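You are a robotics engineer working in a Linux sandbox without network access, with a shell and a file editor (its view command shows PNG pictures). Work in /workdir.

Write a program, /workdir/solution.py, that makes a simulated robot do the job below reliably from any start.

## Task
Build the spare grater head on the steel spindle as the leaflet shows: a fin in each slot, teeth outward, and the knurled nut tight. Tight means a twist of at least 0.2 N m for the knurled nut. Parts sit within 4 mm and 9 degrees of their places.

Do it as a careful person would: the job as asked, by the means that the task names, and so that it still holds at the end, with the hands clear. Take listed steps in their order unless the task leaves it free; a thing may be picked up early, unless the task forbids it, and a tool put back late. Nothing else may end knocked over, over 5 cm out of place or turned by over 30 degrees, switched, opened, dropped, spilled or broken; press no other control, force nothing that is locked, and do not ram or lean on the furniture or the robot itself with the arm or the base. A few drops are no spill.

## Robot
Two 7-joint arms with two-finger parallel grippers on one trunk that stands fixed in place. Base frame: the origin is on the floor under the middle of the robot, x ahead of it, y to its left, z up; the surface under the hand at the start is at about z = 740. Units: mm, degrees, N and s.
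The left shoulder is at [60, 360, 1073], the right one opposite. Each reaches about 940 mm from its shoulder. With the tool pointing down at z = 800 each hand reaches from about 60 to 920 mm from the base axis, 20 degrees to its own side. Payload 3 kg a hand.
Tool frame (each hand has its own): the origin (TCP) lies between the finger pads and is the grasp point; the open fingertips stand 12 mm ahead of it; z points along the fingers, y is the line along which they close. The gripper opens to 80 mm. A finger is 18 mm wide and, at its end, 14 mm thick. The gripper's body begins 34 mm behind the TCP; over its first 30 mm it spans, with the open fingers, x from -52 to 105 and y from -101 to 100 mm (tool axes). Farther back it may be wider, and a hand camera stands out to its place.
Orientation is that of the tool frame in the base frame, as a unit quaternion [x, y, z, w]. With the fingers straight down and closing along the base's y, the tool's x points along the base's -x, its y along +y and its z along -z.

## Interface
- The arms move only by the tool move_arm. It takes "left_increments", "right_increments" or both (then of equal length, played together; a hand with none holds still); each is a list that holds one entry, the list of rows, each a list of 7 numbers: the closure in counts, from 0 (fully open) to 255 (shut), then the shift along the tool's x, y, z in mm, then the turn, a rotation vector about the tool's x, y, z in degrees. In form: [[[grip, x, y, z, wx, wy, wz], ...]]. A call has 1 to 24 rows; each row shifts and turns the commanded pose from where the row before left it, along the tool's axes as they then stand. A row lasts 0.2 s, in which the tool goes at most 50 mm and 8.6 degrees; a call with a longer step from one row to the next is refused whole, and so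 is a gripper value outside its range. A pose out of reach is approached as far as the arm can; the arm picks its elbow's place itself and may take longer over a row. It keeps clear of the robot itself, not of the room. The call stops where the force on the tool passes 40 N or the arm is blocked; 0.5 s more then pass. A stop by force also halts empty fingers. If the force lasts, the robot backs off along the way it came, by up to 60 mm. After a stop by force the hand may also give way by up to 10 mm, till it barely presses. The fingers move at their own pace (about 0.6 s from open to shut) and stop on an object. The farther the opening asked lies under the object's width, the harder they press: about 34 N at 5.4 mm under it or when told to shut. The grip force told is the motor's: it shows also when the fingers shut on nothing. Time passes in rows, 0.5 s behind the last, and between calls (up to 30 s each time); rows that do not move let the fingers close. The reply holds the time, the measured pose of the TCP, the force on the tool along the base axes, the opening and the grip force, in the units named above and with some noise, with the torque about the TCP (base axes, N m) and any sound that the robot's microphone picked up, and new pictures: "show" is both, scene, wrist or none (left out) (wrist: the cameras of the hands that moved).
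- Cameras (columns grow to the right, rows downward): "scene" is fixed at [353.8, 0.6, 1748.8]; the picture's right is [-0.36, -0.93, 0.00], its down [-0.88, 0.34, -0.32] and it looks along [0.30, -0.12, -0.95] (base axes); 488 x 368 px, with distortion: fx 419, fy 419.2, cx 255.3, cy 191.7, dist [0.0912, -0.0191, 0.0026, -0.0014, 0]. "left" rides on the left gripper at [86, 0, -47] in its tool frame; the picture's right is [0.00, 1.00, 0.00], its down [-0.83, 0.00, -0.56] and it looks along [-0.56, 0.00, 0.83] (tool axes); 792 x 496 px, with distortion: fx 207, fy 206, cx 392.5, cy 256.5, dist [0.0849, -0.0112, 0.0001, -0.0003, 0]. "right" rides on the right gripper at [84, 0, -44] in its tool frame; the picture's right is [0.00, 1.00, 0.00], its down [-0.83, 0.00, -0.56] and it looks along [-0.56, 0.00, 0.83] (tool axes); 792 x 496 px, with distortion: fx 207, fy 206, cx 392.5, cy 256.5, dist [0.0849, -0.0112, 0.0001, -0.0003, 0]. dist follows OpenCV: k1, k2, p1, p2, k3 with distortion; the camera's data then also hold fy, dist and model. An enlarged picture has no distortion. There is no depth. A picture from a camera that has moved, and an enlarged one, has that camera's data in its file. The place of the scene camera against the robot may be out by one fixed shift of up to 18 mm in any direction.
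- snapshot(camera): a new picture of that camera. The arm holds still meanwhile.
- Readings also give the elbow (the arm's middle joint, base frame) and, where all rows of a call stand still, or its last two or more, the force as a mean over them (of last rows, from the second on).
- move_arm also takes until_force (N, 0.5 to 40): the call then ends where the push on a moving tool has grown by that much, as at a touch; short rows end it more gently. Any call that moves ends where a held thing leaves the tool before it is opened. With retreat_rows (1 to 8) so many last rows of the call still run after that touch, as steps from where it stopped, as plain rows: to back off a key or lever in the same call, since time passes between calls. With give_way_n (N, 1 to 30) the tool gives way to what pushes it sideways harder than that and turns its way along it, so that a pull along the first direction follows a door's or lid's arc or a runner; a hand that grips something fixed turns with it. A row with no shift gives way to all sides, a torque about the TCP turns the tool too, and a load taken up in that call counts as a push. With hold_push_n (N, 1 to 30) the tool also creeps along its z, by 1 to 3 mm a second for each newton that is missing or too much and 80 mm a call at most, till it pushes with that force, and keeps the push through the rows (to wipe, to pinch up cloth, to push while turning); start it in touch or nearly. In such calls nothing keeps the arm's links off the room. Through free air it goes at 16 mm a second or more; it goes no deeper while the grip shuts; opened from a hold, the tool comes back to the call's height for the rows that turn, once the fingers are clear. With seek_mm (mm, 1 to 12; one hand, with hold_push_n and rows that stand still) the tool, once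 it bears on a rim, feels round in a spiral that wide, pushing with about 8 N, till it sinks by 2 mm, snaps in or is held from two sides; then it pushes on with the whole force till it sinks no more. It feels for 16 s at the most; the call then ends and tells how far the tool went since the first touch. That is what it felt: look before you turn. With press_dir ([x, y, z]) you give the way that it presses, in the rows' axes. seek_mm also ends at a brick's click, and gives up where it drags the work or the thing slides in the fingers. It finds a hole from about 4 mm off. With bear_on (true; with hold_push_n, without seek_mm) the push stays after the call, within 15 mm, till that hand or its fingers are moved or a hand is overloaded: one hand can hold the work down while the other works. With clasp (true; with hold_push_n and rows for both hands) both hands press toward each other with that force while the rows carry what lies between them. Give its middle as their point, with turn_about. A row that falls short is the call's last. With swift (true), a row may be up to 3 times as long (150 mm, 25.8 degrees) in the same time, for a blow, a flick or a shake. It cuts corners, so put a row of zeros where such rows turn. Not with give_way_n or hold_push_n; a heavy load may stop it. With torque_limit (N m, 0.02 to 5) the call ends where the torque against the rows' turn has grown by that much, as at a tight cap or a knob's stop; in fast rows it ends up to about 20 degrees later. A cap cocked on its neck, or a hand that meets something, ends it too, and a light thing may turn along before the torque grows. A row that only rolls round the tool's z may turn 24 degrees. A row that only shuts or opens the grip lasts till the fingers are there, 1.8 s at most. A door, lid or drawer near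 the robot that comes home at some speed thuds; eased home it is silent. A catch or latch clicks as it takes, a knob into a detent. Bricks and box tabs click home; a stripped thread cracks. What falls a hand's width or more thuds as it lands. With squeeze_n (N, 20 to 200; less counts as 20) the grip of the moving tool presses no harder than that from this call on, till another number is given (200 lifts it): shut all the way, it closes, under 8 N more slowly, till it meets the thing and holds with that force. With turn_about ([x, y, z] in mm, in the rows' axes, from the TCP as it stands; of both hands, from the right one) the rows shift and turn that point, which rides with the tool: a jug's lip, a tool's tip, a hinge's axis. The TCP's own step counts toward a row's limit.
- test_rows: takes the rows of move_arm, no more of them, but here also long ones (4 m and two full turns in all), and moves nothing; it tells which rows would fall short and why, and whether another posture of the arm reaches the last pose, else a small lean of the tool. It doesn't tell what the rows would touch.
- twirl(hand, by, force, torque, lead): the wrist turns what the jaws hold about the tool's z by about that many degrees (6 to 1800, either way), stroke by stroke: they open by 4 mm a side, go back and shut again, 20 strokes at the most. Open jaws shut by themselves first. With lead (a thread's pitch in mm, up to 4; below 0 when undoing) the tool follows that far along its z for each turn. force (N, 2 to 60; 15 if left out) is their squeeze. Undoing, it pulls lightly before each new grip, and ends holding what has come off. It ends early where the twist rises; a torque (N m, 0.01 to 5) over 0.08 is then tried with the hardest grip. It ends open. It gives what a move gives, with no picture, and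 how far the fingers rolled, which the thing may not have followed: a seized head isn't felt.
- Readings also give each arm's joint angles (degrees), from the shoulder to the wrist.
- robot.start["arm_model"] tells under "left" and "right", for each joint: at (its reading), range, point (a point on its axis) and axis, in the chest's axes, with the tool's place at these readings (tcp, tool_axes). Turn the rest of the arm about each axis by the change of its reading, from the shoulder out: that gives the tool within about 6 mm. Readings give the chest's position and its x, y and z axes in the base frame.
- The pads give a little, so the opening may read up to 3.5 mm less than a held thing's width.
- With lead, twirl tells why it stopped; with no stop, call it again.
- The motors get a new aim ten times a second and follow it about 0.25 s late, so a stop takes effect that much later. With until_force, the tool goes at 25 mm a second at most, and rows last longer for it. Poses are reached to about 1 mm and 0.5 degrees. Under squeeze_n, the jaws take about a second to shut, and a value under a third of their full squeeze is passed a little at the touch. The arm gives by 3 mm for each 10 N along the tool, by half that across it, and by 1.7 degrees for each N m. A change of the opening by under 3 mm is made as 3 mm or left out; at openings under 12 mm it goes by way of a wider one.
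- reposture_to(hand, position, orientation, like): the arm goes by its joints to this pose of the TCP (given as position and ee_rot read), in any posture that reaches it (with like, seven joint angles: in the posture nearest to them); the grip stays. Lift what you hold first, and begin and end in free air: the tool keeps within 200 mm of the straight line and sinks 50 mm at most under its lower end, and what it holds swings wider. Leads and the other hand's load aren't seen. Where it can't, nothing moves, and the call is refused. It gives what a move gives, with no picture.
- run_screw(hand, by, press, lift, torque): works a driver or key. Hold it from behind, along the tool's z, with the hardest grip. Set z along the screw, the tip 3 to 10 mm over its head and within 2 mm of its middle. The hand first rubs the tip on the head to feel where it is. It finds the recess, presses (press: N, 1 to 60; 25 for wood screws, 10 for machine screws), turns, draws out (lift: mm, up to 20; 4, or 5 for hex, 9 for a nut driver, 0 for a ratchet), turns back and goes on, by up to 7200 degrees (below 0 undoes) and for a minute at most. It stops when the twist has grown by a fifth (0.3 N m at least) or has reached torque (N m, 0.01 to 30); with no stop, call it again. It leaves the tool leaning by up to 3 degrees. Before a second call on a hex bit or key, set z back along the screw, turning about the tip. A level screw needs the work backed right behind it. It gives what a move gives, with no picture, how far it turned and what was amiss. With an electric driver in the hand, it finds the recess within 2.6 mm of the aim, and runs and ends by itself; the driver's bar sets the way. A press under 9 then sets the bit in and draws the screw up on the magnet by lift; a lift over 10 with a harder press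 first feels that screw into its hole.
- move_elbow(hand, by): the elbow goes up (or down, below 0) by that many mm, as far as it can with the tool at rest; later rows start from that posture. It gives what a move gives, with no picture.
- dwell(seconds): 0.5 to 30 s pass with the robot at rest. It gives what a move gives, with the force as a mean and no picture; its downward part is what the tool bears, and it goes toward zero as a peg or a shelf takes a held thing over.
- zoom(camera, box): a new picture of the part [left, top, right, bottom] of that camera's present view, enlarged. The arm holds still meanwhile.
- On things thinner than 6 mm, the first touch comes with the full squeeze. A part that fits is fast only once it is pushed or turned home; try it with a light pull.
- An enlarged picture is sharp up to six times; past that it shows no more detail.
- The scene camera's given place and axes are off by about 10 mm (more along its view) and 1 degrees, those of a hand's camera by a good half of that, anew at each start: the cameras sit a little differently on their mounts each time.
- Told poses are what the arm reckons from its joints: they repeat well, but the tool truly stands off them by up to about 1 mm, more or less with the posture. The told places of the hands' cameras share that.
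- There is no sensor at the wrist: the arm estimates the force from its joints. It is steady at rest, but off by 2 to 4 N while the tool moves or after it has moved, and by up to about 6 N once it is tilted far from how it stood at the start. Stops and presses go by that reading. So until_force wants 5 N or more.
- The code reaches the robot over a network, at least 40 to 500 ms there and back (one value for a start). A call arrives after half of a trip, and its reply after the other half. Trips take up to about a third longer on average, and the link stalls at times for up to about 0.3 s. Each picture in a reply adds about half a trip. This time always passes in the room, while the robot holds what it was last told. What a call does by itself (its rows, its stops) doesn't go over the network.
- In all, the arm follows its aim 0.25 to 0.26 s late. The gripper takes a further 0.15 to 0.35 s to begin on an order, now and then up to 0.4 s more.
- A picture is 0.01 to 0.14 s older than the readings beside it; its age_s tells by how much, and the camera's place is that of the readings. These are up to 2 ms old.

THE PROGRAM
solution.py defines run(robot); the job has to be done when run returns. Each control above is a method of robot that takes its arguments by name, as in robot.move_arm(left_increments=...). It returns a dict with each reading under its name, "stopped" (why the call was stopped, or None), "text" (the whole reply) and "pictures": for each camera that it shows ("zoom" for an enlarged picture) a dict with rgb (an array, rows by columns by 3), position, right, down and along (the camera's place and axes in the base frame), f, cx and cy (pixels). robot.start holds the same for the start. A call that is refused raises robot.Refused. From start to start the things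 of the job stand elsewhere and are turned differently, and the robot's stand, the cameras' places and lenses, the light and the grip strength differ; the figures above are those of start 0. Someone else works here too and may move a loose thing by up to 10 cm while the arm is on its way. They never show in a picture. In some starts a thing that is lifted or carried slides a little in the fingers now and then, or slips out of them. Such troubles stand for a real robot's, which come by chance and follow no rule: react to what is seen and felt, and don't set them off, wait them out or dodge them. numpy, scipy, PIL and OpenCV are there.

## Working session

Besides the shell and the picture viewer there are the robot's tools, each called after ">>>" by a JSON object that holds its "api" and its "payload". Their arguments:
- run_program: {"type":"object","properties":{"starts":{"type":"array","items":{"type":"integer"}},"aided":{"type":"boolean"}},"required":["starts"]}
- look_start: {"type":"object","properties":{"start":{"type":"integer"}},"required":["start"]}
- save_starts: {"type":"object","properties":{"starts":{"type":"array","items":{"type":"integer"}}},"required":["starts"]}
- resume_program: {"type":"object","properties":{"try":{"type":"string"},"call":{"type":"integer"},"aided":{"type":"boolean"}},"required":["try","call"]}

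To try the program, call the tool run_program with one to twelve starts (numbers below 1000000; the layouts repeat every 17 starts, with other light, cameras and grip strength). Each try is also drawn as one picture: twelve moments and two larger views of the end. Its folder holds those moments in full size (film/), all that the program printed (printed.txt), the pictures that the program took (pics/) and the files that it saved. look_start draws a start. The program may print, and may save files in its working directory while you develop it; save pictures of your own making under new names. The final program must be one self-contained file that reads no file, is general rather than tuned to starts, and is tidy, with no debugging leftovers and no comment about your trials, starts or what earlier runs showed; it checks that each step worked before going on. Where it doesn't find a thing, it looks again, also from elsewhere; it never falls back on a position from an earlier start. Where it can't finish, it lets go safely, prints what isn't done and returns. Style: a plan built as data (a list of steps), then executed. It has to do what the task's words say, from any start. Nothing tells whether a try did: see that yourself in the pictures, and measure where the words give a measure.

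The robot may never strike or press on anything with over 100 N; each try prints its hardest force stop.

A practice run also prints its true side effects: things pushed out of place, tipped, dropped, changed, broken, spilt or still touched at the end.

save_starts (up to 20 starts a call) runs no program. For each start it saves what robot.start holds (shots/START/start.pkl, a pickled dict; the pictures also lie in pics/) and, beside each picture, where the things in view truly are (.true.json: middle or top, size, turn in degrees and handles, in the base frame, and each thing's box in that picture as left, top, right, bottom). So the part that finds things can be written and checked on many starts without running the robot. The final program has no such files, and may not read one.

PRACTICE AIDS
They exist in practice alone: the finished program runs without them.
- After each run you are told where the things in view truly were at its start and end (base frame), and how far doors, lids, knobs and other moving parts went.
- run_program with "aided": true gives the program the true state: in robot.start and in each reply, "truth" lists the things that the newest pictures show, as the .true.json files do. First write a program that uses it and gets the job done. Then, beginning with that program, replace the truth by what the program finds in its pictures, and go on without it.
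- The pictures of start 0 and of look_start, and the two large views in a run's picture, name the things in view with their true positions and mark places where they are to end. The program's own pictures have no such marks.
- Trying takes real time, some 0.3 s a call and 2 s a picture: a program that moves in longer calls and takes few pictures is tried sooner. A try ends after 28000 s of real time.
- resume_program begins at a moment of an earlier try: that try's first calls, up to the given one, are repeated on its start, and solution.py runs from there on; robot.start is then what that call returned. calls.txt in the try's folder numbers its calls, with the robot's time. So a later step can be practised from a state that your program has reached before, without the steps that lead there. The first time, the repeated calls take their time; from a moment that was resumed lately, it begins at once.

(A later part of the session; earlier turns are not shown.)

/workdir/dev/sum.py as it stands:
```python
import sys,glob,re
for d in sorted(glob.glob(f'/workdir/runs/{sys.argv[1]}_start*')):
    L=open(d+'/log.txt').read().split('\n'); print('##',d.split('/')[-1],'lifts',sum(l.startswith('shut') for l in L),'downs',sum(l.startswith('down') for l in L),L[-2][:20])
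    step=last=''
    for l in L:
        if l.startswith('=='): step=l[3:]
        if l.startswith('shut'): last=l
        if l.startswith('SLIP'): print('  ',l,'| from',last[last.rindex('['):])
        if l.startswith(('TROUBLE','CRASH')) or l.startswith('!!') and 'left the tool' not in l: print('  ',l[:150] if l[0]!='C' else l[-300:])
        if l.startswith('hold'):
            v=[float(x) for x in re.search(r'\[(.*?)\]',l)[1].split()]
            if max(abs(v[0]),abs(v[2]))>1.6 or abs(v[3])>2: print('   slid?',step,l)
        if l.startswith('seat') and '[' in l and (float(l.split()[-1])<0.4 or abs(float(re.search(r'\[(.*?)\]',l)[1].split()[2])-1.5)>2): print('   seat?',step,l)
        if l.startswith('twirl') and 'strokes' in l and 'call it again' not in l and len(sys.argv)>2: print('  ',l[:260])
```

>>> {"api": "run_program", "payload": {"starts": [53,35,37,41,42,44]}}

```text
start 53: the program ran to its end; ended at 1127 s after 684 calls; force stops 0; side effects: none; picture: runs/042_start53/film.png
truly, at the start (base frame, mm): brass back plate middle [762.0, 122.0, 760.0], turned -1.0 degrees; slotted hub middle [584.0, -277.0, 747.0], turned -144.0 degrees; toothed fin middle [596.0, 81.0, 772.0], turned 173.0 degrees; toothed fin middle [591.0, 43.0, 772.0], turned 173.0 degrees; toothed fin middle [586.0, 6.0, 772.0], turned 173.0 degrees; toothed fin middle [582.0, -32.0, 772.0], turned 173.0 degrees; toothed fin middle [577.0, -70.0, 772.0], turned 173.0 degrees; toothed fin middle [573.0, -108.0, 772.0], turned 173.0 degrees; toothed fin middle [568.0, -145.0, 772.0], turned 173.0 degrees; toothed fin middle [563.0, -183.0, 772.0], turned 173.0 degrees; nose cap middle [807.0, -266.0, 749.0], turned 93.0 degrees; fibre washer middle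 [687.0, 124.0, 759.0], turned -1.0 degrees; knurled nut middle [738.0, -236.0, 750.0], turned -32.0 degrees; perforated sleeve middle [645.0, 285.0, 769.0], turned 0.0 degrees; steel cup middle [605.0, 395.0, 757.0], turned 0.0 degrees; washer rest middle [727.0, 123.0, 749.0], turned -91.0 degrees
truly, at the end (base frame, mm): brass back plate middle [735.0, -45.0, 810.0], turned -42.0 degrees; slotted hub middle [735.0, -45.0, 819.0], turned 174.0 degrees; toothed fin middle [737.0, -22.0, 844.0], turned 84.0 degrees; toothed fin middle [750.0, -63.0, 844.0], turned -51.0 degrees; toothed fin middle [716.0, -57.0, 844.0], turned -141.0 degrees; toothed fin middle [719.0, -28.0, 844.0], turned 129.0 degrees; toothed fin middle [753.0, -30.0, 844.0], turned 39.0 degrees; toothed fin middle [731.0, -68.0, 844.0], turned -96.0 degrees; toothed fin middle [713.0, -43.0, 844.0], turned 174.0 degrees; toothed fin middle [758.0, -47.0, 844.0], turned -6.0 degrees; nose cap middle [735.0, -45.0, 877.0], turned 142.0 degrees; fibre washer middle [735.0, -45.0, 887.0], turned -60.0 degrees; knurled nut middle [735.0, -45.0, 898.0], turned -120.0 degrees; steel cup middle [605.0, 395.0, 757.0], turned 0.0 degrees; perforated sleeve middle [645.0, 285.0, 769.0], turned 0.0 degrees; steel spindle middle [735.0, -45.0, 825.0], turned -95.0 degrees
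The grater head is built.

start 35: the program ran to its end; ended at 2090 s after 1317 calls; force stops 1, the hardest at 40 N; side effects: none; picture: runs/042_start35/film.png
truly, at the start (base frame, mm): brass back plate middle [606.0, 74.0, 760.0], turned 10.0 degrees; slotted hub middle [699.0, -168.0, 747.0], turned 116.0 degrees; toothed fin middle [528.0, -59.0, 772.0], turned 178.0 degrees; toothed fin middle [527.0, -97.0, 772.0], turned 178.0 degrees; toothed fin middle [526.0, -135.0, 772.0], turned 178.0 degrees; toothed fin middle [525.0, -173.0, 772.0], turned 178.0 degrees; toothed fin middle [524.0, -211.0, 772.0], turned 178.0 degrees; toothed fin middle [523.0, -249.0, 772.0], turned 178.0 degrees; toothed fin middle [522.0, -287.0, 772.0], turned 178.0 degrees; toothed fin middle [521.0, -325.0, 772.0], turned 178.0 degrees; nose cap middle [398.0, -33.0, 749.0], turned -46.0 degrees; fibre washer middle [532.0, 61.0, 759.0], turned 10.0 degrees; knurled nut middle [683.0, -246.0, 750.0], turned -114.0 degrees; washer rest middle [571.0, 68.0, 749.0], turned -80.0 degrees; steel spindle middle [635.0, -95.0, 825.0], turned -90.0 degrees; perforated sleeve middle [545.0, 235.0, 769.0], turned 0.0 degrees
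truly, at the end (base frame, mm): brass back plate middle [635.0, -96.0, 810.0], turned -150.0 degrees; slotted hub middle [635.0, -95.0, 819.0], turned -91.0 degrees; toothed fin middle [636.0, -72.0, 844.0], turned 89.0 degrees; toothed fin middle [634.0, -118.0, 844.0], turned -91.0 degrees; toothed fin middle [612.0, -95.0, 844.0], turned 179.0 degrees; toothed fin middle [651.0, -112.0, 844.0], turned -46.0 degrees; toothed fin middle [618.0, -111.0, 844.0], turned -136.0 degrees; toothed fin middle [570.0, -318.0, 741.0], turned -173.0 degrees; toothed fin middle [619.0, -79.0, 844.0], turned 134.0 degrees; toothed fin middle [653.0, -77.0, 844.0], turned 44.0 degrees; nose cap middle [398.0, -33.0, 749.0], turned -46.0 degrees; fibre washer middle [532.0, 61.0, 759.0], turned 10.0 degrees; knurled nut middle [683.0, -246.0, 750.0], turned -114.0 degrees; steel cup middle [505.0, 345.0, 757.0], turned 0.0 degrees; perforated sleeve middle [545.0, 235.0, 769.0], turned 0.0 degrees; steel spindle middle [635.0, -95.0, 825.0], turned -90.0 degrees
Could not put on the slotted hub: what the right hand held has slipped out.
Could not put a fin in the slot at 180 degrees: what the right hand held has slipped out.
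Could not put a fin in the slot at 315 degrees: the fingertips did not catch the flat part.
Could not put a fin in the slot at 315 degrees: the fingertips did not catch the flat part.
Could not put a fin in the slot at 315 degrees: the fingertips did not catch the flat part.
Could not put a fin in the slot at 315 degrees: the fingertips did not catch the flat part.
Could not put a fin in the slot at 315 degrees: the fingertips did not catch the flat part.
Could not put a fin in the slot at 315 degrees: the fingertips did not catch the flat part.
Could not put a fin in the slot at 315 degrees: what the right hand held has slipped out.
Could not put a fin in the slot at 315 degrees: the fingertips did not catch the flat part.
Could not put a fin in the slot at 315 degrees: the fingertips did not catch the flat part.
Could not put a fin in the slot at 315 degrees: the fingertips did not catch the flat part.
Could not put a fin in the slot at 315 degrees: the fingertips did not catch the flat part.
Could not put a fin in the slot at 315 degrees: what the right hand held has slipped out.
Not done: put a fin in the slot at 315 degrees; put on the nose cap; put on the red washer; screw the knurled nut tight; take the hands away

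start 37: the program ran to its end; ended at 1375 s after 882 calls; force stops 0; side effects: none; picture: runs/042_start37/film.png
truly, at the start (base frame, mm): brass back plate middle [803.0, 87.0, 760.0], turned 1.0 degrees; slotted hub middle [719.0, -345.0, 747.0], turned 164.0 degrees; toothed fin middle [587.0, 144.0, 772.0], turned -175.0 degrees; toothed fin middle [591.0, 106.0, 772.0], turned -175.0 degrees; toothed fin middle [594.0, 68.0, 772.0], turned -175.0 degrees; toothed fin middle [597.0, 30.0, 772.0], turned -175.0 degrees; toothed fin middle [600.0, -7.0, 772.0], turned -175.0 degrees; toothed fin middle [603.0, -45.0, 772.0], turned -175.0 degrees; toothed fin middle [606.0, -83.0, 772.0], turned -175.0 degrees; toothed fin middle [609.0, -121.0, 772.0], turned -175.0 degrees; nose cap middle [761.0, -260.0, 749.0], turned 164.0 degrees; fibre washer middle [728.0, 85.0, 759.0], turned 1.0 degrees; knurled nut middle [529.0, -141.0, 750.0], turned -130.0 degrees; steel spindle middle [735.0, -95.0, 825.0], turned -90.0 degrees; perforated sleeve middle [645.0, 235.0, 769.0], turned 0.0 degrees; head leaflet middle [914.0, -214.0, 873.0], turned -92.0 degrees
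truly, at the end (base frame, mm): brass back plate middle [734.0, -95.0, 810.0], turned -38.0 degrees; slotted hub middle [735.0, -95.0, 819.0], turned 173.0 degrees; toothed fin middle [739.0, -73.0, 844.0], turned 83.0 degrees; toothed fin middle [749.0, -113.0, 844.0], turned -52.0 degrees; toothed fin middle [716.0, -108.0, 844.0], turned -142.0 degrees; toothed fin middle [722.0, -76.0, 844.0], turned 128.0 degrees; toothed fin middle [752.0, -79.0, 844.0], turned 38.0 degrees; toothed fin middle [734.0, -118.0, 844.0], turned -97.0 degrees; toothed fin middle [712.0, -92.0, 844.0], turned 173.0 degrees; toothed fin middle [758.0, -100.0, 844.0], turned -7.0 degrees; nose cap middle [734.0, -95.0, 877.0], turned -163.0 degrees; fibre washer middle [735.0, -95.0, 887.0], turned -63.0 degrees; knurled nut middle [735.0, -95.0, 898.0], turned 84.0 degrees; steel cup middle [605.0, 345.0, 757.0], turned 0.0 degrees; perforated sleeve middle [645.0, 235.0, 769.0], turned 0.0 degrees; steel spindle middle [735.0, -95.0, 825.0], turned -96.0 degrees
Could not put on the nose cap: the nose cap does not go down the spindle.
The grater head is built.

start 41: the program ran to its end; ended at 1128 s after 685 calls; force stops 0; side effects: none; picture: runs/042_start41/film.png
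truly, at the start (base frame, mm): brass back plate middle [819.0, 17.0, 760.0], turned 3.0 degrees; slotted hub middle [687.0, -353.0, 747.0], turned 97.0 degrees; toothed fin middle [528.0, 63.0, 772.0], turned -166.0 degrees; toothed fin middle [537.0, 26.0, 772.0], turned -166.0 degrees; toothed fin middle [547.0, -11.0, 772.0], turned -166.0 degrees; toothed fin middle [556.0, -48.0, 772.0], turned -166.0 degrees; toothed fin middle [565.0, -85.0, 772.0], turned -166.0 degrees; toothed fin middle [575.0, -122.0, 772.0], turned -166.0 degrees; toothed fin middle [584.0, -158.0, 772.0], turned -166.0 degrees; toothed fin middle [593.0, -195.0, 772.0], turned -166.0 degrees; nose cap middle [775.0, -236.0, 749.0], turned -135.0 degrees; fibre washer middle [745.0, 14.0, 759.0], turned 3.0 degrees; knurled nut middle [600.0, -269.0, 750.0], turned -121.0 degrees; perforated sleeve middle [645.0, 235.0, 769.0], turned 0.0 degrees; steel cup middle [605.0, 345.0, 757.0], turned 0.0 degrees; drain disc middle [775.0, 190.0, 755.0], turned 0.0 degrees
truly, at the end (base frame, mm): brass back plate middle [735.0, -95.0, 810.0], turned -66.0 degrees; slotted hub middle [735.0, -95.0, 819.0], turned -98.0 degrees; toothed fin middle [738.0, -73.0, 844.0], turned 82.0 degrees; toothed fin middle [749.0, -114.0, 844.0], turned -53.0 degrees; toothed fin middle [715.0, -108.0, 844.0], turned -143.0 degrees; toothed fin middle [720.0, -78.0, 844.0], turned 128.0 degrees; toothed fin middle [752.0, -79.0, 844.0], turned 37.0 degrees; toothed fin middle [732.0, -118.0, 844.0], turned -98.0 degrees; toothed fin middle [712.0, -90.0, 844.0], turned 172.0 degrees; toothed fin middle [758.0, -96.0, 844.0], turned -8.0 degrees; nose cap middle [735.0, -95.0, 877.0], turned -86.0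 degrees; fibre washer middle [735.0, -95.0, 887.0], turned -32.0 degrees; knurled nut middle [735.0, -95.0, 898.0], turned 115.0 degrees; steel cup middle [605.0, 345.0, 757.0], turned 0.0 degrees; perforated sleeve middle [645.0, 235.0, 769.0], turned 0.0 degrees; steel spindle middle [735.0, -95.0, 825.0], turned -96.0 degrees
The grater head is built.

start 42: the program ran to its end; ended at 1104 s after 646 calls; force stops 0; side effects: none; picture: runs/042_start42/film.png
truly, at the start (base frame, mm): brass back plate middle [760.0, 43.0, 760.0], turned -19.0 degrees; slotted hub middle [541.0, -273.0, 747.0], turned -91.0 degrees; toothed fin middle [534.0, 116.0, 772.0], turned 176.0 degrees; toothed fin middle [531.0, 78.0, 772.0], turned 176.0 degrees; toothed fin middle [528.0, 40.0, 772.0], turned 176.0 degrees; toothed fin middle [525.0, 2.0, 772.0], turned 176.0 degrees; toothed fin middle [522.0, -35.0, 772.0], turned 176.0 degrees; toothed fin middle [520.0, -73.0, 772.0], turned 176.0 degrees; toothed fin middle [517.0, -111.0, 772.0], turned 176.0 degrees; toothed fin middle [514.0, -149.0, 772.0], turned 176.0 degrees; nose cap middle [634.0, -272.0, 749.0], turned -139.0 degrees; fibre washer middle [689.0, 67.0, 759.0], turned -19.0 degrees; knurled nut middle [760.0, -147.0, 750.0], turned 18.0 degrees; perforated sleeve middle [595.0, 235.0, 769.0], turned 0.0 degrees; steel spindle middle [685.0, -95.0, 825.0], turned -90.0 degrees; fin holder middle [530.0, -17.0, 747.0], turned -94.0 degrees
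truly, at the end (base frame, mm): brass back plate middle [685.0, -95.0, 810.0], turned -65.0 degrees; slotted hub middle [685.0, -95.0, 819.0], turned 79.0 degrees; toothed fin middle [689.0, -73.0, 844.0], turned 79.0 degrees; toothed fin middle [698.0, -114.0, 844.0], turned -56.0 degrees; toothed fin middle [666.0, -108.0, 844.0], turned -146.0 degrees; toothed fin middle [672.0, -76.0, 844.0], turned 124.0 degrees; toothed fin middle [703.0, -80.0, 844.0], turned 34.0 degrees; toothed fin middle [681.0, -117.0, 844.0], turned -101.0 degrees; toothed fin middle [662.0, -93.0, 844.0], turned 169.0 degrees; toothed fin middle [707.0, -99.0, 844.0], turned -11.0 degrees; nose cap middle [685.0, -95.0, 877.0], turned -74.0 degrees; fibre washer middle [685.0, -95.0, 887.0], turned 45.0 degrees; knurled nut middle [685.0, -95.0, 898.0], turned -143.0 degrees; steel cup middle [555.0, 345.0, 757.0], turned 0.0 degrees; perforated sleeve middle [595.0, 235.0, 769.0], turned 0.0 degrees; steel spindle middle [685.0, -95.0, 825.0], turned -96.0 degrees
The grater head is built.

start 44: the program ran to its end; ended at 1109 s after 717 calls; force stops 0; side effects: none; picture: runs/042_start44/film.png
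truly, at the start (base frame, mm): brass back plate middle [647.0, 137.0, 760.0], turned -1.0 degrees; slotted hub middle [623.0, -174.0, 747.0], turned 94.0 degrees; toothed fin middle [508.0, 51.0, 772.0], turned 177.0 degrees; toothed fin middle [505.0, 13.0, 772.0], turned 177.0 degrees; toothed fin middle [503.0, -25.0, 772.0], turned 177.0 degrees; toothed fin middle [501.0, -63.0, 772.0], turned 177.0 degrees; toothed fin middle [498.0, -101.0, 772.0], turned 177.0 degrees; toothed fin middle [496.0, -139.0, 772.0], turned 177.0 degrees; toothed fin middle [494.0, -177.0, 772.0], turned 177.0 degrees; toothed fin middle [492.0, -214.0, 772.0], turned 177.0 degrees; nose cap middle [394.0, 47.0, 749.0], turned -104.0 degrees; fibre washer middle [572.0, 138.0, 759.0], turned -1.0 degrees; knurled nut middle [579.0, 54.0, 750.0], turned 94.0 degrees; perforated sleeve middle [545.0, 285.0, 769.0], turned 0.0 degrees; drain disc middle [675.0, 240.0, 755.0], turned 0.0 degrees; steel spindle middle [635.0, -45.0, 825.0], turned -90.0 degrees
truly, at the end (base frame, mm): brass back plate middle [635.0, -45.0, 810.0], turned -172.0 degrees; slotted hub middle [635.0, -45.0, 819.0], turned 83.0 degrees; toothed fin middle [636.0, -22.0, 844.0], turned 83.0 degrees; toothed fin middle [648.0, -65.0, 844.0], turned -52.0 degrees; toothed fin middle [616.0, -58.0, 844.0], turned -142.0 degrees; toothed fin middle [621.0, -28.0, 844.0], turned 128.0 degrees; toothed fin middle [652.0, -29.0, 844.0], turned 38.0 degrees; toothed fin middle [632.0, -67.0, 844.0], turned -97.0 degrees; toothed fin middle [613.0, -41.0, 844.0], turned 173.0 degrees; toothed fin middle [658.0, -47.0, 844.0], turned -7.0 degrees; nose cap middle [635.0, -45.0, 877.0], turned 82.0 degrees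; fibre washer middle [635.0, -45.0, 887.0], turned 173.0 degrees; knurled nut middle [635.0, -45.0, 898.0], turned 155.0 degrees; steel cup middle [505.0, 395.0, 757.0], turned 0.0 degrees; perforated sleeve middle [545.0, 285.0, 769.0], turned 0.0 degrees; head leaflet middle [880.0, -237.0, 873.0], turned -89.0 degrees
The grater head is built.
```

```bash
cd /workdir; cp -r dev/src dev/src_042; python3 dev/sum.py 042; grep -n 'slot at 315' runs/042_start35/log.txt | head -1; awk '/== put a fin in the slot at 315/{f=1} f' runs/042_start35/log.txt | grep -v 'settle\|^at \|peaks\|^survey\|elbow\|rejected' | cut -c1-200 | head -120
```

```text
## 042_start35 lifts 12 downs 11 cpu 342.09
   SLIP slotted hub [ 699.2 -168.8  864.4] 207.20 | from [ 699.5 -168.4  757.1] 204.10
   TROUBLE put on the slotted hub: what the right hand held has slipped out.
   seat? put on the slotted hub seat slotted hub [-0.48  1.16 -4.36] 41.99 0.00
   seat? put on the slotted hub seat slotted hub [-0.48  1.48 -2.85] 14.29 0.00
   seat? put on the slotted hub seat slotted hub [-2.14  0.24  6.94] 6.33 0.00
   seat? put on the slotted hub seat slotted hub [-2.28 -0.99 12.97] 28.43 0.00
   seat? put on the slotted hub seat slotted hub [-0.43  1.15 21.34] 71.88 0.00
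   seat? put on the slotted hub seat slotted hub [ 2.76 -2.75 25.6 ] 51.04 0.00
   slid? put on the slotted hub hold [ 1.65 -0.07  0.58 -0.1   0.08] 0.92 54.90
   SLIP fin [ 589.  -190.   951.6] 500.00 | from [ 514.1 -249.7  786.2] 494.90
   TROUBLE put a fin in the slot at 180 degrees: what the right hand held has slipped out.
   TROUBLE put a fin in the slot at 315 degrees: the fingertips did not catch the flat part.
   TROUBLE put a fin in the slot at 315 degrees: the fingertips did not catch the flat part.
   TROUBLE put a fin in the slot at 315 degrees: the fingertips did not catch the flat part.
   TROUBLE put a fin in the slot at 315 degrees: the fingertips did not catch the flat part.
   TROUBLE put a fin in the slot at 315 degrees: the fingertips did not catch the flat part.
   !! call 1010 stopped in row 1 (right hand): the force on the tool passed its limit at 40 N (the readings are from after the stop); the commanded pose 
   TROUBLE put a fin in the slot at 315 degrees: the fingertips did not catch the flat part.
   SLIP None [ 590.3 -335.1  950.8] 1555.20 | from [518.5 -99.6 786.5] 770.90
   TROUBLE put a fin in the slot at 315 degrees: what the right hand held has slipped out.
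   TROUBLE put a fin in the slot at 315 degrees: the fingertips did not catch the flat part.
   TROUBLE put a fin in the slot at 315 degrees: the fingertips did not catch the flat part.
   TROUBLE put a fin in the slot at 315 degrees: the fingertips did not catch the flat part.
   TROUBLE put a fin in the slot at 315 degrees: the fingertips did not catch the flat part.
   SLIP None [ 589.5 -334.3  950.7] 2088.10 | from [518.5 -99.6 786.5] 770.90
   TROUBLE put a fin in the slot at 315 degrees: what the right hand held has slipped out.
## 042_start37 lifts 13 downs 36 cpu 36.32
   slid? put on the slotted hub hold [-0.79 -0.02  2.56  2.25  3.33] 0.91 54.50
   seat? put on the slotted hub seat slotted hub [-0.33  1.77  3.7 ] 0.14 0.85
   TROUBLE put on the nose cap: the nose cap does not go down the spindle.
   slid? put on the nose cap hold [ 0.84  0.06 -0.27 -5.69 -0.16] 0.71 39.30
   seat? put on the nose cap seat nose cap [-0.3   0.54  3.78] 0.05 0.93
## 042_start41 lifts 13 downs 14 cpu 34.12
   slid? put on the slotted hub hold [-1.02 -0.27  2.66  0.79 -1.28] 0.69 54.20
## 042_start42 lifts 14 downs 13 cpu 42.27
## 042_start44 lifts 13 downs 23 cpu 37.14
## 042_start53 lifts 13 downs 14 cpu 34.20
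296:== put a fin in the slot at 315 degrees
== put a fin in the slot at 315 degrees
  news [[464.0, -234.0, 0.83], [1048.0, -532.0, 0.46], [592.0, 86.0, 0.05], [984.0, 128.0, 0.07], [582.0, 276.0, 0.08]]
chose a view of the table right [ 426.8  -200.08  845.    100.      0.  ] clear 16 of 91 strain 0.86
stray [ 464.   -234.    739.83] [ 461.22 -236.28  741.24] 1.02 tilt 1.66 0.88
chose the dropped fin right [ 454.23 -236.4   757.43    1.02    0.  ] clear 16 of 2 strain 0.95
flat fin [ 462.15 -237.04  741.48] 0.37 0.70 pinch 0
pinch 25.50 4.00 [ 455.3 -237.   752.4] 894.20
TROUBLE put a fin in the slot at 315 degrees: the fingertips did not catch the flat part.
recover right [ 454.9  -237.2   779.8     0.      0.46] 25.50 False
recover left [ 469.9   370.7  1099.5    -0.34    0.11] 79.90 False
chose a view of the spindle right [625.73 -17.32 935.3  100.    12.  ] clear 16 of 46 strain 0.83
seat fin False False
  news [[594.0, -328.0, 0.84], [1048.0, -536.0, 0.48], [980.0, -254.0, 0.1], [430.0, -38.0, 0.04], [1024.0, 438.0, 0.25]]
chose a view of the table right [ 547.44 -308.85  845.    120.      0.  ] clear 16 of 93 strain 0.82
stray [ 594.   -328.    739.83] [ 595.52 -333.62  743.19] -0.37 tilt 4.04 0.91
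chose the dropped fin right [ 588.53 -333.58  758.84   -0.37    0.  ] clear 16 of 2 strain 0.87
flat fin [ 596.21 -334.07  740.93] 0.48 0.64 pinch 0
pinch 25.60 3.20 [ 590.6 -334.2  752.4] 1020.70
TROUBLE put a fin in the slot at 315 degrees: the fingertips did not catch the flat part.
recover right [ 589.4  -334.    778.7     0.34    0.  ] 25.60 False
recover left [ 470.6   370.1  1100.3    -0.      0.11] 79.90 False
chose a view of the spindle right [625.73 -17.32 935.3  100.    12.  ] clear 16 of 46 strain 0.83
seat fin False False
  news [[596.0, -328.0, 0.83], [882.0, -54.0, 0.14], [954.0, -22.0, 0.16], [982.0, -268.0, 0.08], [590.0, 86.0, 0.05], [1024.0, 438.0, 0.3]]
chose a view of the table right [ 558.8  -294.08  845.    100.      0.  ] clear 16 of 93 strain 0.82
stray [ 596.   -328.    739.83] [ 597.   -333.45  742.3 ] -0.04 tilt 3.04 0.87
chose the dropped fin right [ 590.   -333.45  758.09   -0.04    0.  ] clear 16 of 2 strain 0.87
flat fin [ 598.38 -333.99  741.3 ] 0.60 0.73 pinch 0
pinch 25.50 4.60 [ 592.4 -333.6  752.3] 1157.60
TROUBLE put a fin in the slot at 315 degrees: the fingertips did not catch the flat part.
recover right [ 591.8  -333.7   778.6     0.92   -0.11] 25.50 False
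recover left [ 469.8   370.9  1099.5    -0.34    0.  ] 79.90 False
chose a view of the spindle right [599.58 -25.26 935.3  120.    12.  ] clear 16 of 46 strain 0.77
seat fin False False
  news [[594.0, -330.0, 0.85], [1048.0, -524.0, 0.36], [1022.0, -548.0, 0.39], [982.0, -272.0, 0.06], [584.0, 278.0, 0.08], [984.0, 118.0, 0.06]]
chose a view of the table right [ 556.8  -296.08  845.    100.      0.  ] clear 16 of 93 strain 0.82
stray [ 594.   -330.    739.83] [ 595.75 -333.86  741.41] 0.64 tilt 1.65 0.90
chose the dropped fin right [ 588.75 -333.94  757.53    0.64    0.  ] clear 16 of 2 strain 0.87
flat fin [ 596.81 -334.8   741.34] 0.18 0.70 pinch 0
pinch 25.60 3.70 [ 590.8 -334.7  752.3] 1295.10
TROUBLE put a fin in the slot at 315 degrees: the fingertips did not catch the flat part.
recover right [ 589.5  -334.5   778.4     0.11    0.  ] 25.60 False
recover left [ 469.6   370.8  1100.4    -0.23    0.12] 79.90 False
chose a view of the spindle right [625.73 -17.32 935.3  100.    12.  ] clear 16 of 46 strain 0.83
seat fin False False
  news [[594.0, -330.0, 0.81], [878.0, -54.0, 0.06], [1024.0, 438.0, 0.3], [950.0, -36.0, 0.05], [1048.0, -514.0, 0.1]]
chose a view of the table right [ 547.44 -310.85  845.    120.      0.  ] clear 16 of 93 strain 0.82
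stray [ 594.   -330.    739.83] [ 595.61 -334.47  742.74] -0.70 tilt 3.61 0.92
chose the dropped fin right [ 588.61 -334.39  758.44   -0.7     0.  ] clear 16 of 2 strain 0.87
flat fin [ 595.25 -335.05  742.22] 0.00 0.66 pinch 0
pinch 25.50 3.40 [ 589.  -334.7  752.5] 1420.80
TROUBLE put a fin in the slot at 315 degrees: the fingertips did not catch the flat part.
recover right [ 588.2  -335.1   778.6    -0.11    0.  ] 25.60 False
recover left [ 469.9   370.4  1099.8    -0.11   -0.  ] 79.90 False
chose a view of the spindle right [599.58 -25.26 935.3  120.    12.  ] clear 16 of 46 strain 0.77
seat fin False False
  news [[596.0, -330.0, 0.82], [1048.0, -526.0, 0.41], [584.0, 82.0, 0.08], [982.0, -272.0, 0.05], [580.0, 274.0, 0.08], [984.0, 122.0, 0.06]]
chose a view of the table right [ 558.8  -296.08  845.    100.      0.  ] clear 16 of 93 strain 0.82
stray [ 596.   -330.    739.83] [ 596.15 -334.2   742.52] -0.61 tilt 5.01 0.88
chose the dropped fin right [ 589.17 -334.12  758.01   -0.61    0.  ] clear 16 of 2 strain 0.87
flat fin [ 597.7  -334.75  741.43] 0.93 0.66 pinch 0
!! call 1010 stopped in row 1 (right hand): the force on the tool passed its limit at 40 N (the readings are from after the stop); the commanded pose is now the measured one {} 0]] / stops so far: 1, 
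pinch 25.60 3.80 [ 590.9 -334.9  752.4] 1549.00
TROUBLE put a fin in the slot at 315 degrees: the fingertips did not catch the flat part.
recover right [ 590.8 -335.2  782.     0.8    0. ] 25.60 False
recover left [ 470.2   370.3  1099.      0.11    0.  ] 79.90 False
!! call 1016 stopped in row 5 (right hand): the held thing left the tool; the commanded pose is now the measured one {} .0002, 0.0, 1.0]] / stops so far: 1, the hardest at 40 N / stopped in row 5 (rig
SLIP None [ 590.3 -335.1  950.8] 1555.20
TROUBLE put a fin in the slot at 315 degrees: what the right hand held has slipped out.
recover right [ 590.3  -335.1   950.8     0.46    0.23] 23.70 False
recover left [ 469.2   370.6  1099.      0.11    0.  ] 79.90 False
chose a view of the spindle right [599.58 -25.26 935.3  120.    12.  ] clear 16 of 46 strain 0.77
seat fin False False
  news [[580.0, -328.0, 0.8], [1026.0, -550.0, 0.53], [850.0, -4.0, 0.04], [582.0, 276.0, 0.1], [984.0, 130.0, 0.07], [524.0, 214.0, 0.05]]
chose a view of the table right [ 542.8  -294.08  845.    100.      0.  ] clear 16 of 93 strain 0.82
stray [ 580.   -328.    739.83] [ 579.47 -328.97  741.39] 6.48 tilt 2.86 0.88
chose the dropped fin right [ 572.52 -329.76  757.65    6.48    0.  ] clear 6 of 2 strain 0.88
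flat fin [ 580.42 -329.9   741.22] 5.81 0.45 pinch 0
pinch 25.60 3.50 [ 574.  -330.4  752.3] 1681.80
TROUBLE put a fin in the slot at 315 degrees: the fingertips did not catch the flat part.
recover right [ 573.   -330.2   778.7     5.96    0.  ] 25.60 False
recover left [ 469.6   370.3  1100.1    -0.46   -0.46] 79.90 False
chose a view of the spindle right [625.73 -17.32 935.3  100.    12.  ] clear 16 of 46 strain 0.83
seat fin False False
  news [[594.0, -332.0, 0.81], [1048.0, -530.0, 0.45], [980.0, -254.0, 0.09], [1024.0, 438.0, 0.27]]
chose a view of the table right [ 547.44 -312.85  845.    120.      0.  ] clear 16 of 93 strain 0.82
stray [ 594.   -332.    739.83] [ 596.94 -333.39  742.09] -0.68 tilt 1.16 0.97
chose the dropped fin right [ 589.94 -333.31  757.98   -0.68    0.  ] clear 16 of 2 strain 0.87
flat fin [ 598.27 -334.21  741.35] -0.50 0.71 pinch 0
pinch 25.60 3.90 [ 592.6 -334.3  752.5] 1805.60
TROUBLE put a fin in the slot at 315 degrees: the fingertips did not catch the flat part.
recover right [ 591.7  -334.4   778.7    -0.57   -0.11] 25.60 False
recover left [ 469.2   370.9  1099.1    -0.34    0.  ] 79.90 False
chose a view of the spindle right [625.73 -17.32 935.3  100.    12.  ] clear 16 of 46 strain 0.83
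seat fin False False
  news [[594.0, -332.0, 0.8], [852.0, -46.0, 0.08], [950.0, -18.0, 0.15], [982.0, -268.0, 0.09], [588.0, 84.0, 0.05], [1024.0, 438.0, 0.3]]
chose a view of the table right [ 556.8  -298.08  845.    100.      0.  ] clear 16 of 93 strain 0.82
stray [ 594.   -332.    739.83] [ 593.43 -333.6   741.4 ] -0.48 tilt 2.66 0.88
chose the dropped fin right [ 586.43 -333.54  757.09   -0.48    0.  ] clear 16 of 2 strain 0.87
flat fin [ 594.84 -334.44  741.64] 0.17 0.73 pinch 0
pinch 25.60 2.70 [ 588.7 -334.1  752.4] 1943.20
TROUBLE put a fin in the slot at 315 degrees: the fingertips did not catch the flat part.
recover right [ 587.2  -334.5   779.7     0.11    0.  ] 25.80 False
recover left [ 470.5   369.5  1098.8     0.11   -0.11] 79.90 False
chose a view of the spindle right [599.58 -25.26 935.3  120.    12.  ] clear 16 of 46 strain 0.77
seat fin False False
  news [[592.0, -332.0, 0.83], [430.0, -40.0, 0.05], [1048.0, -564.0, 0.56], [982.0, -270.0, 0.08], [984.0, 114.0, 0.04], [490.0, 220.0, 0.05]]
chose a view of the table right [ 554.8  -298.08  845.    100.      0.  ] clear 16 of 93 strain 0.82
stray [ 592.   -332.    739.83] [ 594.15 -332.6   740.67] -1.66 tilt 6.35 0.87
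chose the dropped fin right [ 587.19 -332.39  755.91   -1.66    0.  ] clear 16 of 2 strain 0.87
flat fin [ 595.2  -333.93  741.65] -0.24 0.67 pinch 0
pinch 25.60 3.10 [ 589.  -333.4  752.5] 2082.50
TROUBLE put a fin in the slot at 315 degrees: the fingertips did not catch the flat part.
recover right [ 588.2  -333.9   779.8    -0.46    0.  ] 25.60 False
recover left [ 470.7   369.9  1099.9    -0.23   -0.  ] 79.90 False
!! call 1315 stopped in row 5 (right hand): the held thing left the tool; the commanded pose is now the measured one {} 0.0, 1.0]] / heard: thud / stops so far: 1, the hardest at 40 N / stopped in row
SLIP None [ 589.5 -334.3  950.7] 2088.10
TROUBLE put a fin in the slot at 315 degrees: what the right hand held has slipped out.
cpu 342.09
```

View /workdir/runs/042_start35/film.png

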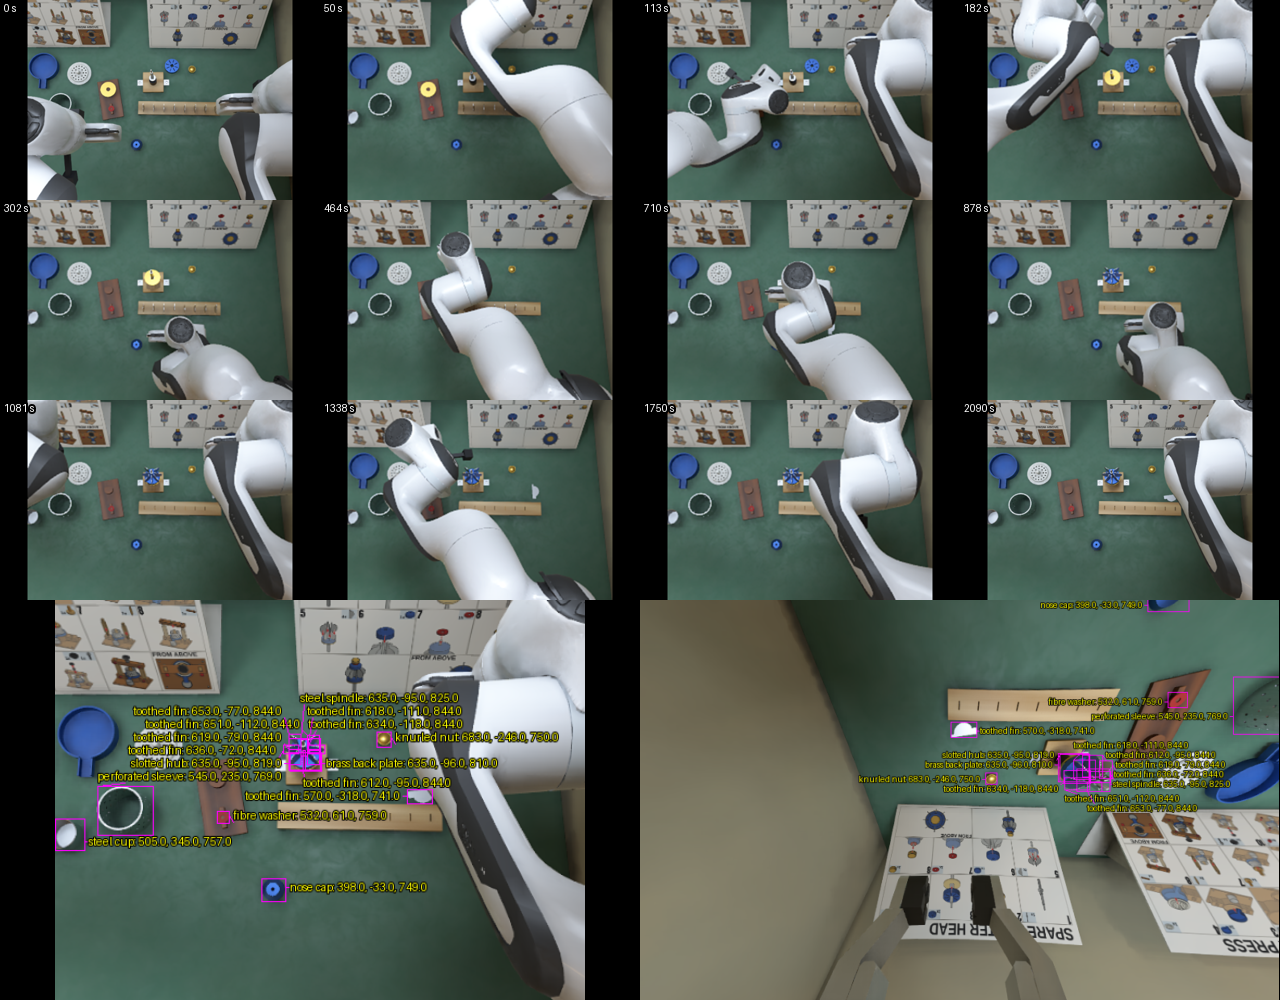

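```bash
cd /workdir; for f in runs/0[234]*/log.txt; do grep -H -A1 '^pinch' $f | grep -v '^--' | cut -c6-130; done | grep -v 042_start35 | head -70; grep -h '^shut' runs/042_start35/log.txt | cut -c1-30 | head -5;  for s in 53 37 41 42 44; do grep -h '^shut' runs/042_start$s/log.txt | cut -c1-18 | head -4 | tr '\n' ' '; echo; done
```

```text
029_start16/log.txt:pinch 24.90 17.40 [486.7  50.  752.2] 551.20
029_start16/log.txt-at right [ 470.    0. 1000.   90.    0.] [30.0, 4.6, 11.5, 124.7, -1.4, 50.9, -47.5] 554.80
031_start7/log.txt:pinch 55.10 16.80 [584.6 -56.4 764.7] 582.40
031_start7/log.txt-chose a free place right [ 459.83 -330.    766.01  180.      0.05] clear 16 of 74 strain 0.95
034_start28/log.txt:pinch 24.80 18.10 [ 470.  -126.4  751.2] 792.50
034_start28/log.txt-at left [ 470.    0. 1000.  -90.    0.] [44.3, 4.4, -3.1, 124.1, 0.5, 51.7, -49.0] 797.50
034_start28/log.txt:pinch 24.80 18.20 [ 644.5 -356.   752.4] 990.60
034_start28/log.txt-elbow -69.56 -46.67
034_start28/log.txt:pinch 24.80 17.80 [ 463.7 -174.8  752.4] 1183.30
034_start28/log.txt-at right [ 470.    0. 1000.   90.    0.] [14.2, 4.7, 27.7, 124.7, -3.0, 51.0, -46.4] 1187.10
036_start11/log.txt:pinch 56.10 3.80 [573.9 160.1 760. ] 841.90
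036_start11/log.txt-TROUBLE plate: the fingertips did not catch the flat part.
036_start11/log.txt:pinch 57.00 16.80 [569.8 166.2 752. ] 927.60
036_start11/log.txt-chose a free place left [623.5  124.22 777.8  -90.     9.67] clear 16 of 82 strain 0.76
036_start11/log.txt:pinch 21.00 21.50 [ 637.3 -117.3  770. ] 1281.50
036_start11/log.txt-chose the spindle right [684.16 -44.51 902.78  30.     0.04] clear 16 of 21 strain 0.86
037_start10/log.txt:pinch 56.90 19.50 [570.4 191.5 753.1] 825.90
037_start10/log.txt-chose a free place right [642.11 133.11 778.42  30.   -10.58] clear 16 of 89 strain 0.90
037_start10/log.txt:pinch 20.80 17.80 [571.2 158.4 760.4] 1043.50
037_start10/log.txt-chose the spindle right [638.62 -43.32 904.3   30.    -0.16] clear 16 of 21 strain 0.80
041_start40/log.txt:pinch 25.10 18.00 [ 563.4 -125.1  766.4] 759.00
041_start40/log.txt-chose a free place right [ 510.41 -330.    766.06    0.      0.  ] clear 16 of 72 strain 0.92
041_start40/log.txt:pinch 25.10 18.10 [ 517.8 -328.6  752.5] 809.40
041_start40/log.txt-near wall [ 284.1 -383.9 1308.9] -508.00 [ 589.17 -323.7   782.5   179.43    0.11]
041_start40/log.txt:pinch 25.10 17.60 [ 660.5 -228.5  752.4] 1031.80
041_start40/log.txt-!! call 789 stopped in row 4 (right hand): the held thing left the tool; the commanded pose is now the me
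041_start40/log.txt:pinch 25.10 18.20 [415.9 -12.8 752.3] 1241.80
041_start40/log.txt-at left [ 470.    0. 1000.  -90.    0.] [43.4, 4.6, -2.2, 124.1, 0.3, 51.1, -49.0] 1247.30
041_start40/log.txt:pinch 24.30 19.60 [417.2 -90.9 752.1] 1475.90
041_start40/log.txt-at left [ 470.    0. 1000.  -90.    0.] [29.1, 4.5, 12.2, 124.1, -1.0, 51.7, -48.1] 1482.50
041_start40/log.txt:pinch 25.10 18.30 [469.6 -73.2 752.2] 1678.10
041_start40/log.txt-at left [ 470.    0. 1000.  -90.    0.] [32.5, 4.2, 9.0, 125.2, -1.2, 50.4, -47.8] 1681.70
041_start40/log.txt:pinch 25.10 18.00 [379.3 197.4 752.3] 2146.30
041_start40/log.txt-at left [ 470.    0. 1000.  -90.    0.] [12.6, 4.3, 29.0, 125.0, -2.7, 50.8, -46.7] 2154.30
shut 55.90 21.20 [ -2.96  -0.0
shut 55.30 20.90 [ 0.32 -0.03 
shut 55.40 21.00 [ 0.57  0.   
shut 54.90 21.40 [ -8.27  -0.0
shut 1.10 21.40 [ -21.61    0.
shut 56.40 38.10 [ shut 54.70 38.10 [ shut 0.70 38.00 [- shut 0.70 38.20 [  
shut 56.10 27.70 [ shut 55.00 28.00 [ shut 0.90 28.10 [- shut 1.40 28.50 [  
shut 55.90 31.00 [ shut 54.60 30.10 [ shut 0.90 30.70 [- shut 0.90 31.20 [  
shut 26.20 21.60 [ shut 56.60 22.20 [ shut 55.50 21.70 [ shut 1.10 22.00 [- 
shut 57.40 41.90 [ shut 55.10 41.70 [ shut 0.70 42.50 [  shut 0.70 41.90 [  
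```

```bash
cd /workdir; awk '/== put on the nose cap/{f=1} /== put on the red/{f=0} f' runs/042_start37/log.txt | grep -v 'settle\|^at \|peaks\|^survey\|elbow\|rejected' | cut -c1-150; echo; grep -h '^down\|^==\|^hold\|^tip' runs/042_start44/log.txt | cut -c1-130; sed -n '1000,1012p' runs/042_start35/calls.txt | cut -c1-260
```

```text
== put on the nose cap
chose the nose cap right [ 762.  -258.   754.5  -25.     0. ] clear 10 of 30 strain 0.88
found nose cap [ 761.51 -260.1   742.49] 0.00 0.90
shut 39.80 28.20 [-0.38  0.03 14.01  0.2  24.96] [ 761.3 -260.   756.8] 797.50
chose the spindle right [736.13 -95.35 881.83 195.     0.2 ] clear 16 of 21 strain 0.90
tip [-0.96  1.73  2.43] 0.59
hold [-0.2  -0.05  0.56 -0.37  0.02] 0.95 39.80
down [ 0.  0. -0.] [ 0.89 -0.3 ] 132.89 True [-0.5, -0.5, -0.2]
down [ 0.7  0.  -0. ] [ 1.79 -0.2 ] 132.89 True [-0.1, -0.4, 2.1]
down [ 0.35  0.61 -0.  ] [0.95 0.61] 133.18 True [-0.2, 0.0, -0.4]
down [-0.35  0.61 -0.  ] [0.55 0.51] 132.88 True [-0.2, -1.5, 0.4]
down [-0.7  0.  -0. ] [-0.25 -0.29] 132.88 True [0.0, 0.0, 0.6]
down [-0.35 -0.61 -0.  ] [ 0.05 -0.59] 133.18 True [-0.7, 0.2, 2.3]
down [ 0.35 -0.61 -0.  ] [ 0.85 -0.39] 132.98 True [0.3, 0.8, 0.9]
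down [ 1.4  0.  -0. ] [2.32 0.01] 133.09 True [-0.6, 0.1, 0.3]
down [ 1.21  0.7  -0.  ] [1.45 1.11] 133.08 True [0.1, -0.7, 0.8]
down [ 0.7   1.21 -0.  ] [1.15 1.21] 132.78 True [-0.7, 0.2, -0.2]
down [ 0.   1.4 -0. ] [0.82 1.31] 130.19 True [-0.7, -0.6, -0.8]
down [-0.7   1.21 -0.  ] [-0.35  1.31] 131.58 True [0.3, -1.3, 0.2]
down [-1.21  0.7  -0.  ] [-0.65  1.01] 131.48 True [0.5, -1.0, 0.5]
down [-1.4  0.  -0. ] [ 0.27 -0.1 ] 131.18 True [-0.2, -0.4, 0.2]
down [-1.21 -0.7  -0.  ] [ 0.28 -0.88] 130.88 True [0.6, -0.4, 0.4]
down [-0.7  -1.21 -0.  ] [ 0.47 -0.57] 130.98 True [1.2, -1.4, 1.0]
down [-0.  -1.4 -0. ] [ 0.39 -1.87] 131.09 True [0.2, 0.0, 1.1]
down [ 0.7  -1.21 -0.  ] [ 1.29 -0.77] 130.89 True [0.9, -1.2, 1.9]
down [ 1.21 -0.7  -0.  ] [ 2.25 -0.66] 130.78 True [-0.2, 0.0, 1.4]
TROUBLE put on the nose cap: the nose cap does not go down the spindle.
recover right [736.5  -94.5  924.6  195.06   0.2 ] 39.30 True
recover left [ 469.6   369.7  1099.8     0.34   -0.11] 8.70 False
chose the spindle right [735.21 -95.6  882.38  15.    -0.17] clear 16 of 21 strain 0.90
tip [-0.52  0.2   2.46] 0.49
hold [ 0.84  0.06 -0.27 -5.69 -0.16] 0.71 39.30
down [ 0.  0. -0.] [ 0.29 -0.19] 128.67 False [-0.5, 0.3, 4.3]
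chose a view of the spindle right [ 780.01 -175.89  949.67  -60.      0.  ] clear 16 of 30 strain 0.92
seat nose cap [-0.3   0.54  3.78] 0.05 0.93

== find the cameras
== look over the table
== find the spindle
== make room round the knurled nut
== make room round the nose cap
== put on the brass plate
tip [-0.62  1.04  0.07] 0.76
hold [ 1.14 -0.1   0.34 -0.61 -0.01] 0.98 57.40
down [ 0.  0. -0.] [-0.04 -1.08] 74.95 False [-0.8, 2.3, 4.5]
== put on the slotted hub
tip [-0.51 -1.19  1.04] 0.81
hold [ 0.3   0.01 -1.03  0.06  0.22] 0.93 55.10
down [ 0.  0. -0.] [0.2  0.66] 79.71 False [-1.4, 3.2, -1.7]
== put a fin in the slot at 0 degrees
down [0.4 0. ] [ 0.37  0.92 10.36] True [-1.1, 1.1, 0.2]
down [-0.9  0. ] [-0.93  0.37 10.36] True [-1.4, 0.6, -0.1]
down [1.7 0. ] [1.97 0.09 9.86] True [-1.3, 1.9, 1.1]
down [-2.2  0. ] [-1.43 -0.09 10.06] True [-0.7, 1.6, -0.3]
down [3. 0.] [ 3.47  0.31 10.36] True [-2.4, 0.8, -1.2]
down [-3.5  0. ] [-2.93  0.06 10.26] True [0.2, 1.3, 0.4]
down [ 0.4 -0.8] [ 0.88 -0.73  0.26] False [0.3, -1.4, 2.9]
== put a fin in the slot at 90 degrees
down [0.4 0. ] [ 0.22 -0.61  9.97] True [-0.2, 3.3, 3.5]
down [-0.9  0. ] [-0.78 -0.4  10.17] True [-0.9, 2.4, 2.6]
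down [1.7 0. ] [ 1.42 -0.62  0.17] True [-1.3, 0.9, 3.9]
== put a fin in the slot at 180 degrees
down [0.4 0. ] [0.43 0.15 0.5 ] False [-0.5, 0.4, 3.0]
== put a fin in the slot at 270 degrees
down [0.4 0. ] [ 0.05 -0.37  0.12] False [-0.4, 1.6, 2.2]
== put a fin in the slot at 45 degrees
down [0.4 0. ] [ 1.25 -0.25 -0.07] False [-0.5, -0.5, 2.7]
== put a fin in the slot at 135 degrees
down [0.4 0. ] [ 0.73 -0.39  0.21] False [1.3, 2.2, -0.6]
== put a fin in the slot at 225 degrees
down [0.4 0. ] [ 0.33 -0.21  0.13] False [-0.9, 0.8, 2.0]
== put a fin in the slot at 315 degrees
down [0.4 0. ] [1.05 0.33 0.13] False [0.7, 0.4, 2.5]
== put on the nose cap
tip [ 0.62 -1.12  0.64] 0.55
hold [-0.17  0.01 -0.03 -0.2   0.  ] 0.91 40.00
down [ 0.  0. -0.] [-0.37  0.23] 132.38 True [0.7, -0.4, -1.7]
down [ 0.7  0.  -0. ] [ 0.73 -0.07] 128.58 True [0.7, 2.0, 1.4]
== put on the red washer
tip [-1.93 -0.21  0.52] 0.66
hold [ 0.46  0.01  0.09 -0.54 -0.01] 0.95 19.20
down [ 0.  0. -0.] [ 0.28 -0.62] 158.42 True [-0.7, 1.3, 2.8]
down [ 0.7  0.  -0. ] [0.88 0.48] 150.52 False [0.0, 1.8, 3.6]
== screw the knurled nut tight
tip [ 0.08 -1.    0.63] 0.58
hold [-0.49  0.02  0.13  0.01  0.03] 0.73 25.50
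down [ 0.  0. -0.] [-0.43  0.58] 155.02 True [0.7, 1.3, 0.4]
== take the hands away
1000 1537.0 s move_arm
1001 1538.2 s move_elbow
1002 1539.2 s move_arm
1003 1539.4 s zoom
1004 1540.7 s move_arm
1005 1540.9 s zoom
1006 1542.3 s move_arm
1007 1543.7 s move_arm
1008 1545.8 s move_arm
1009 1547.7 s move_arm
1010 1549.0 s move_arm
1011 1550.9 s move_arm
1012 1551.2 s snapshot
```

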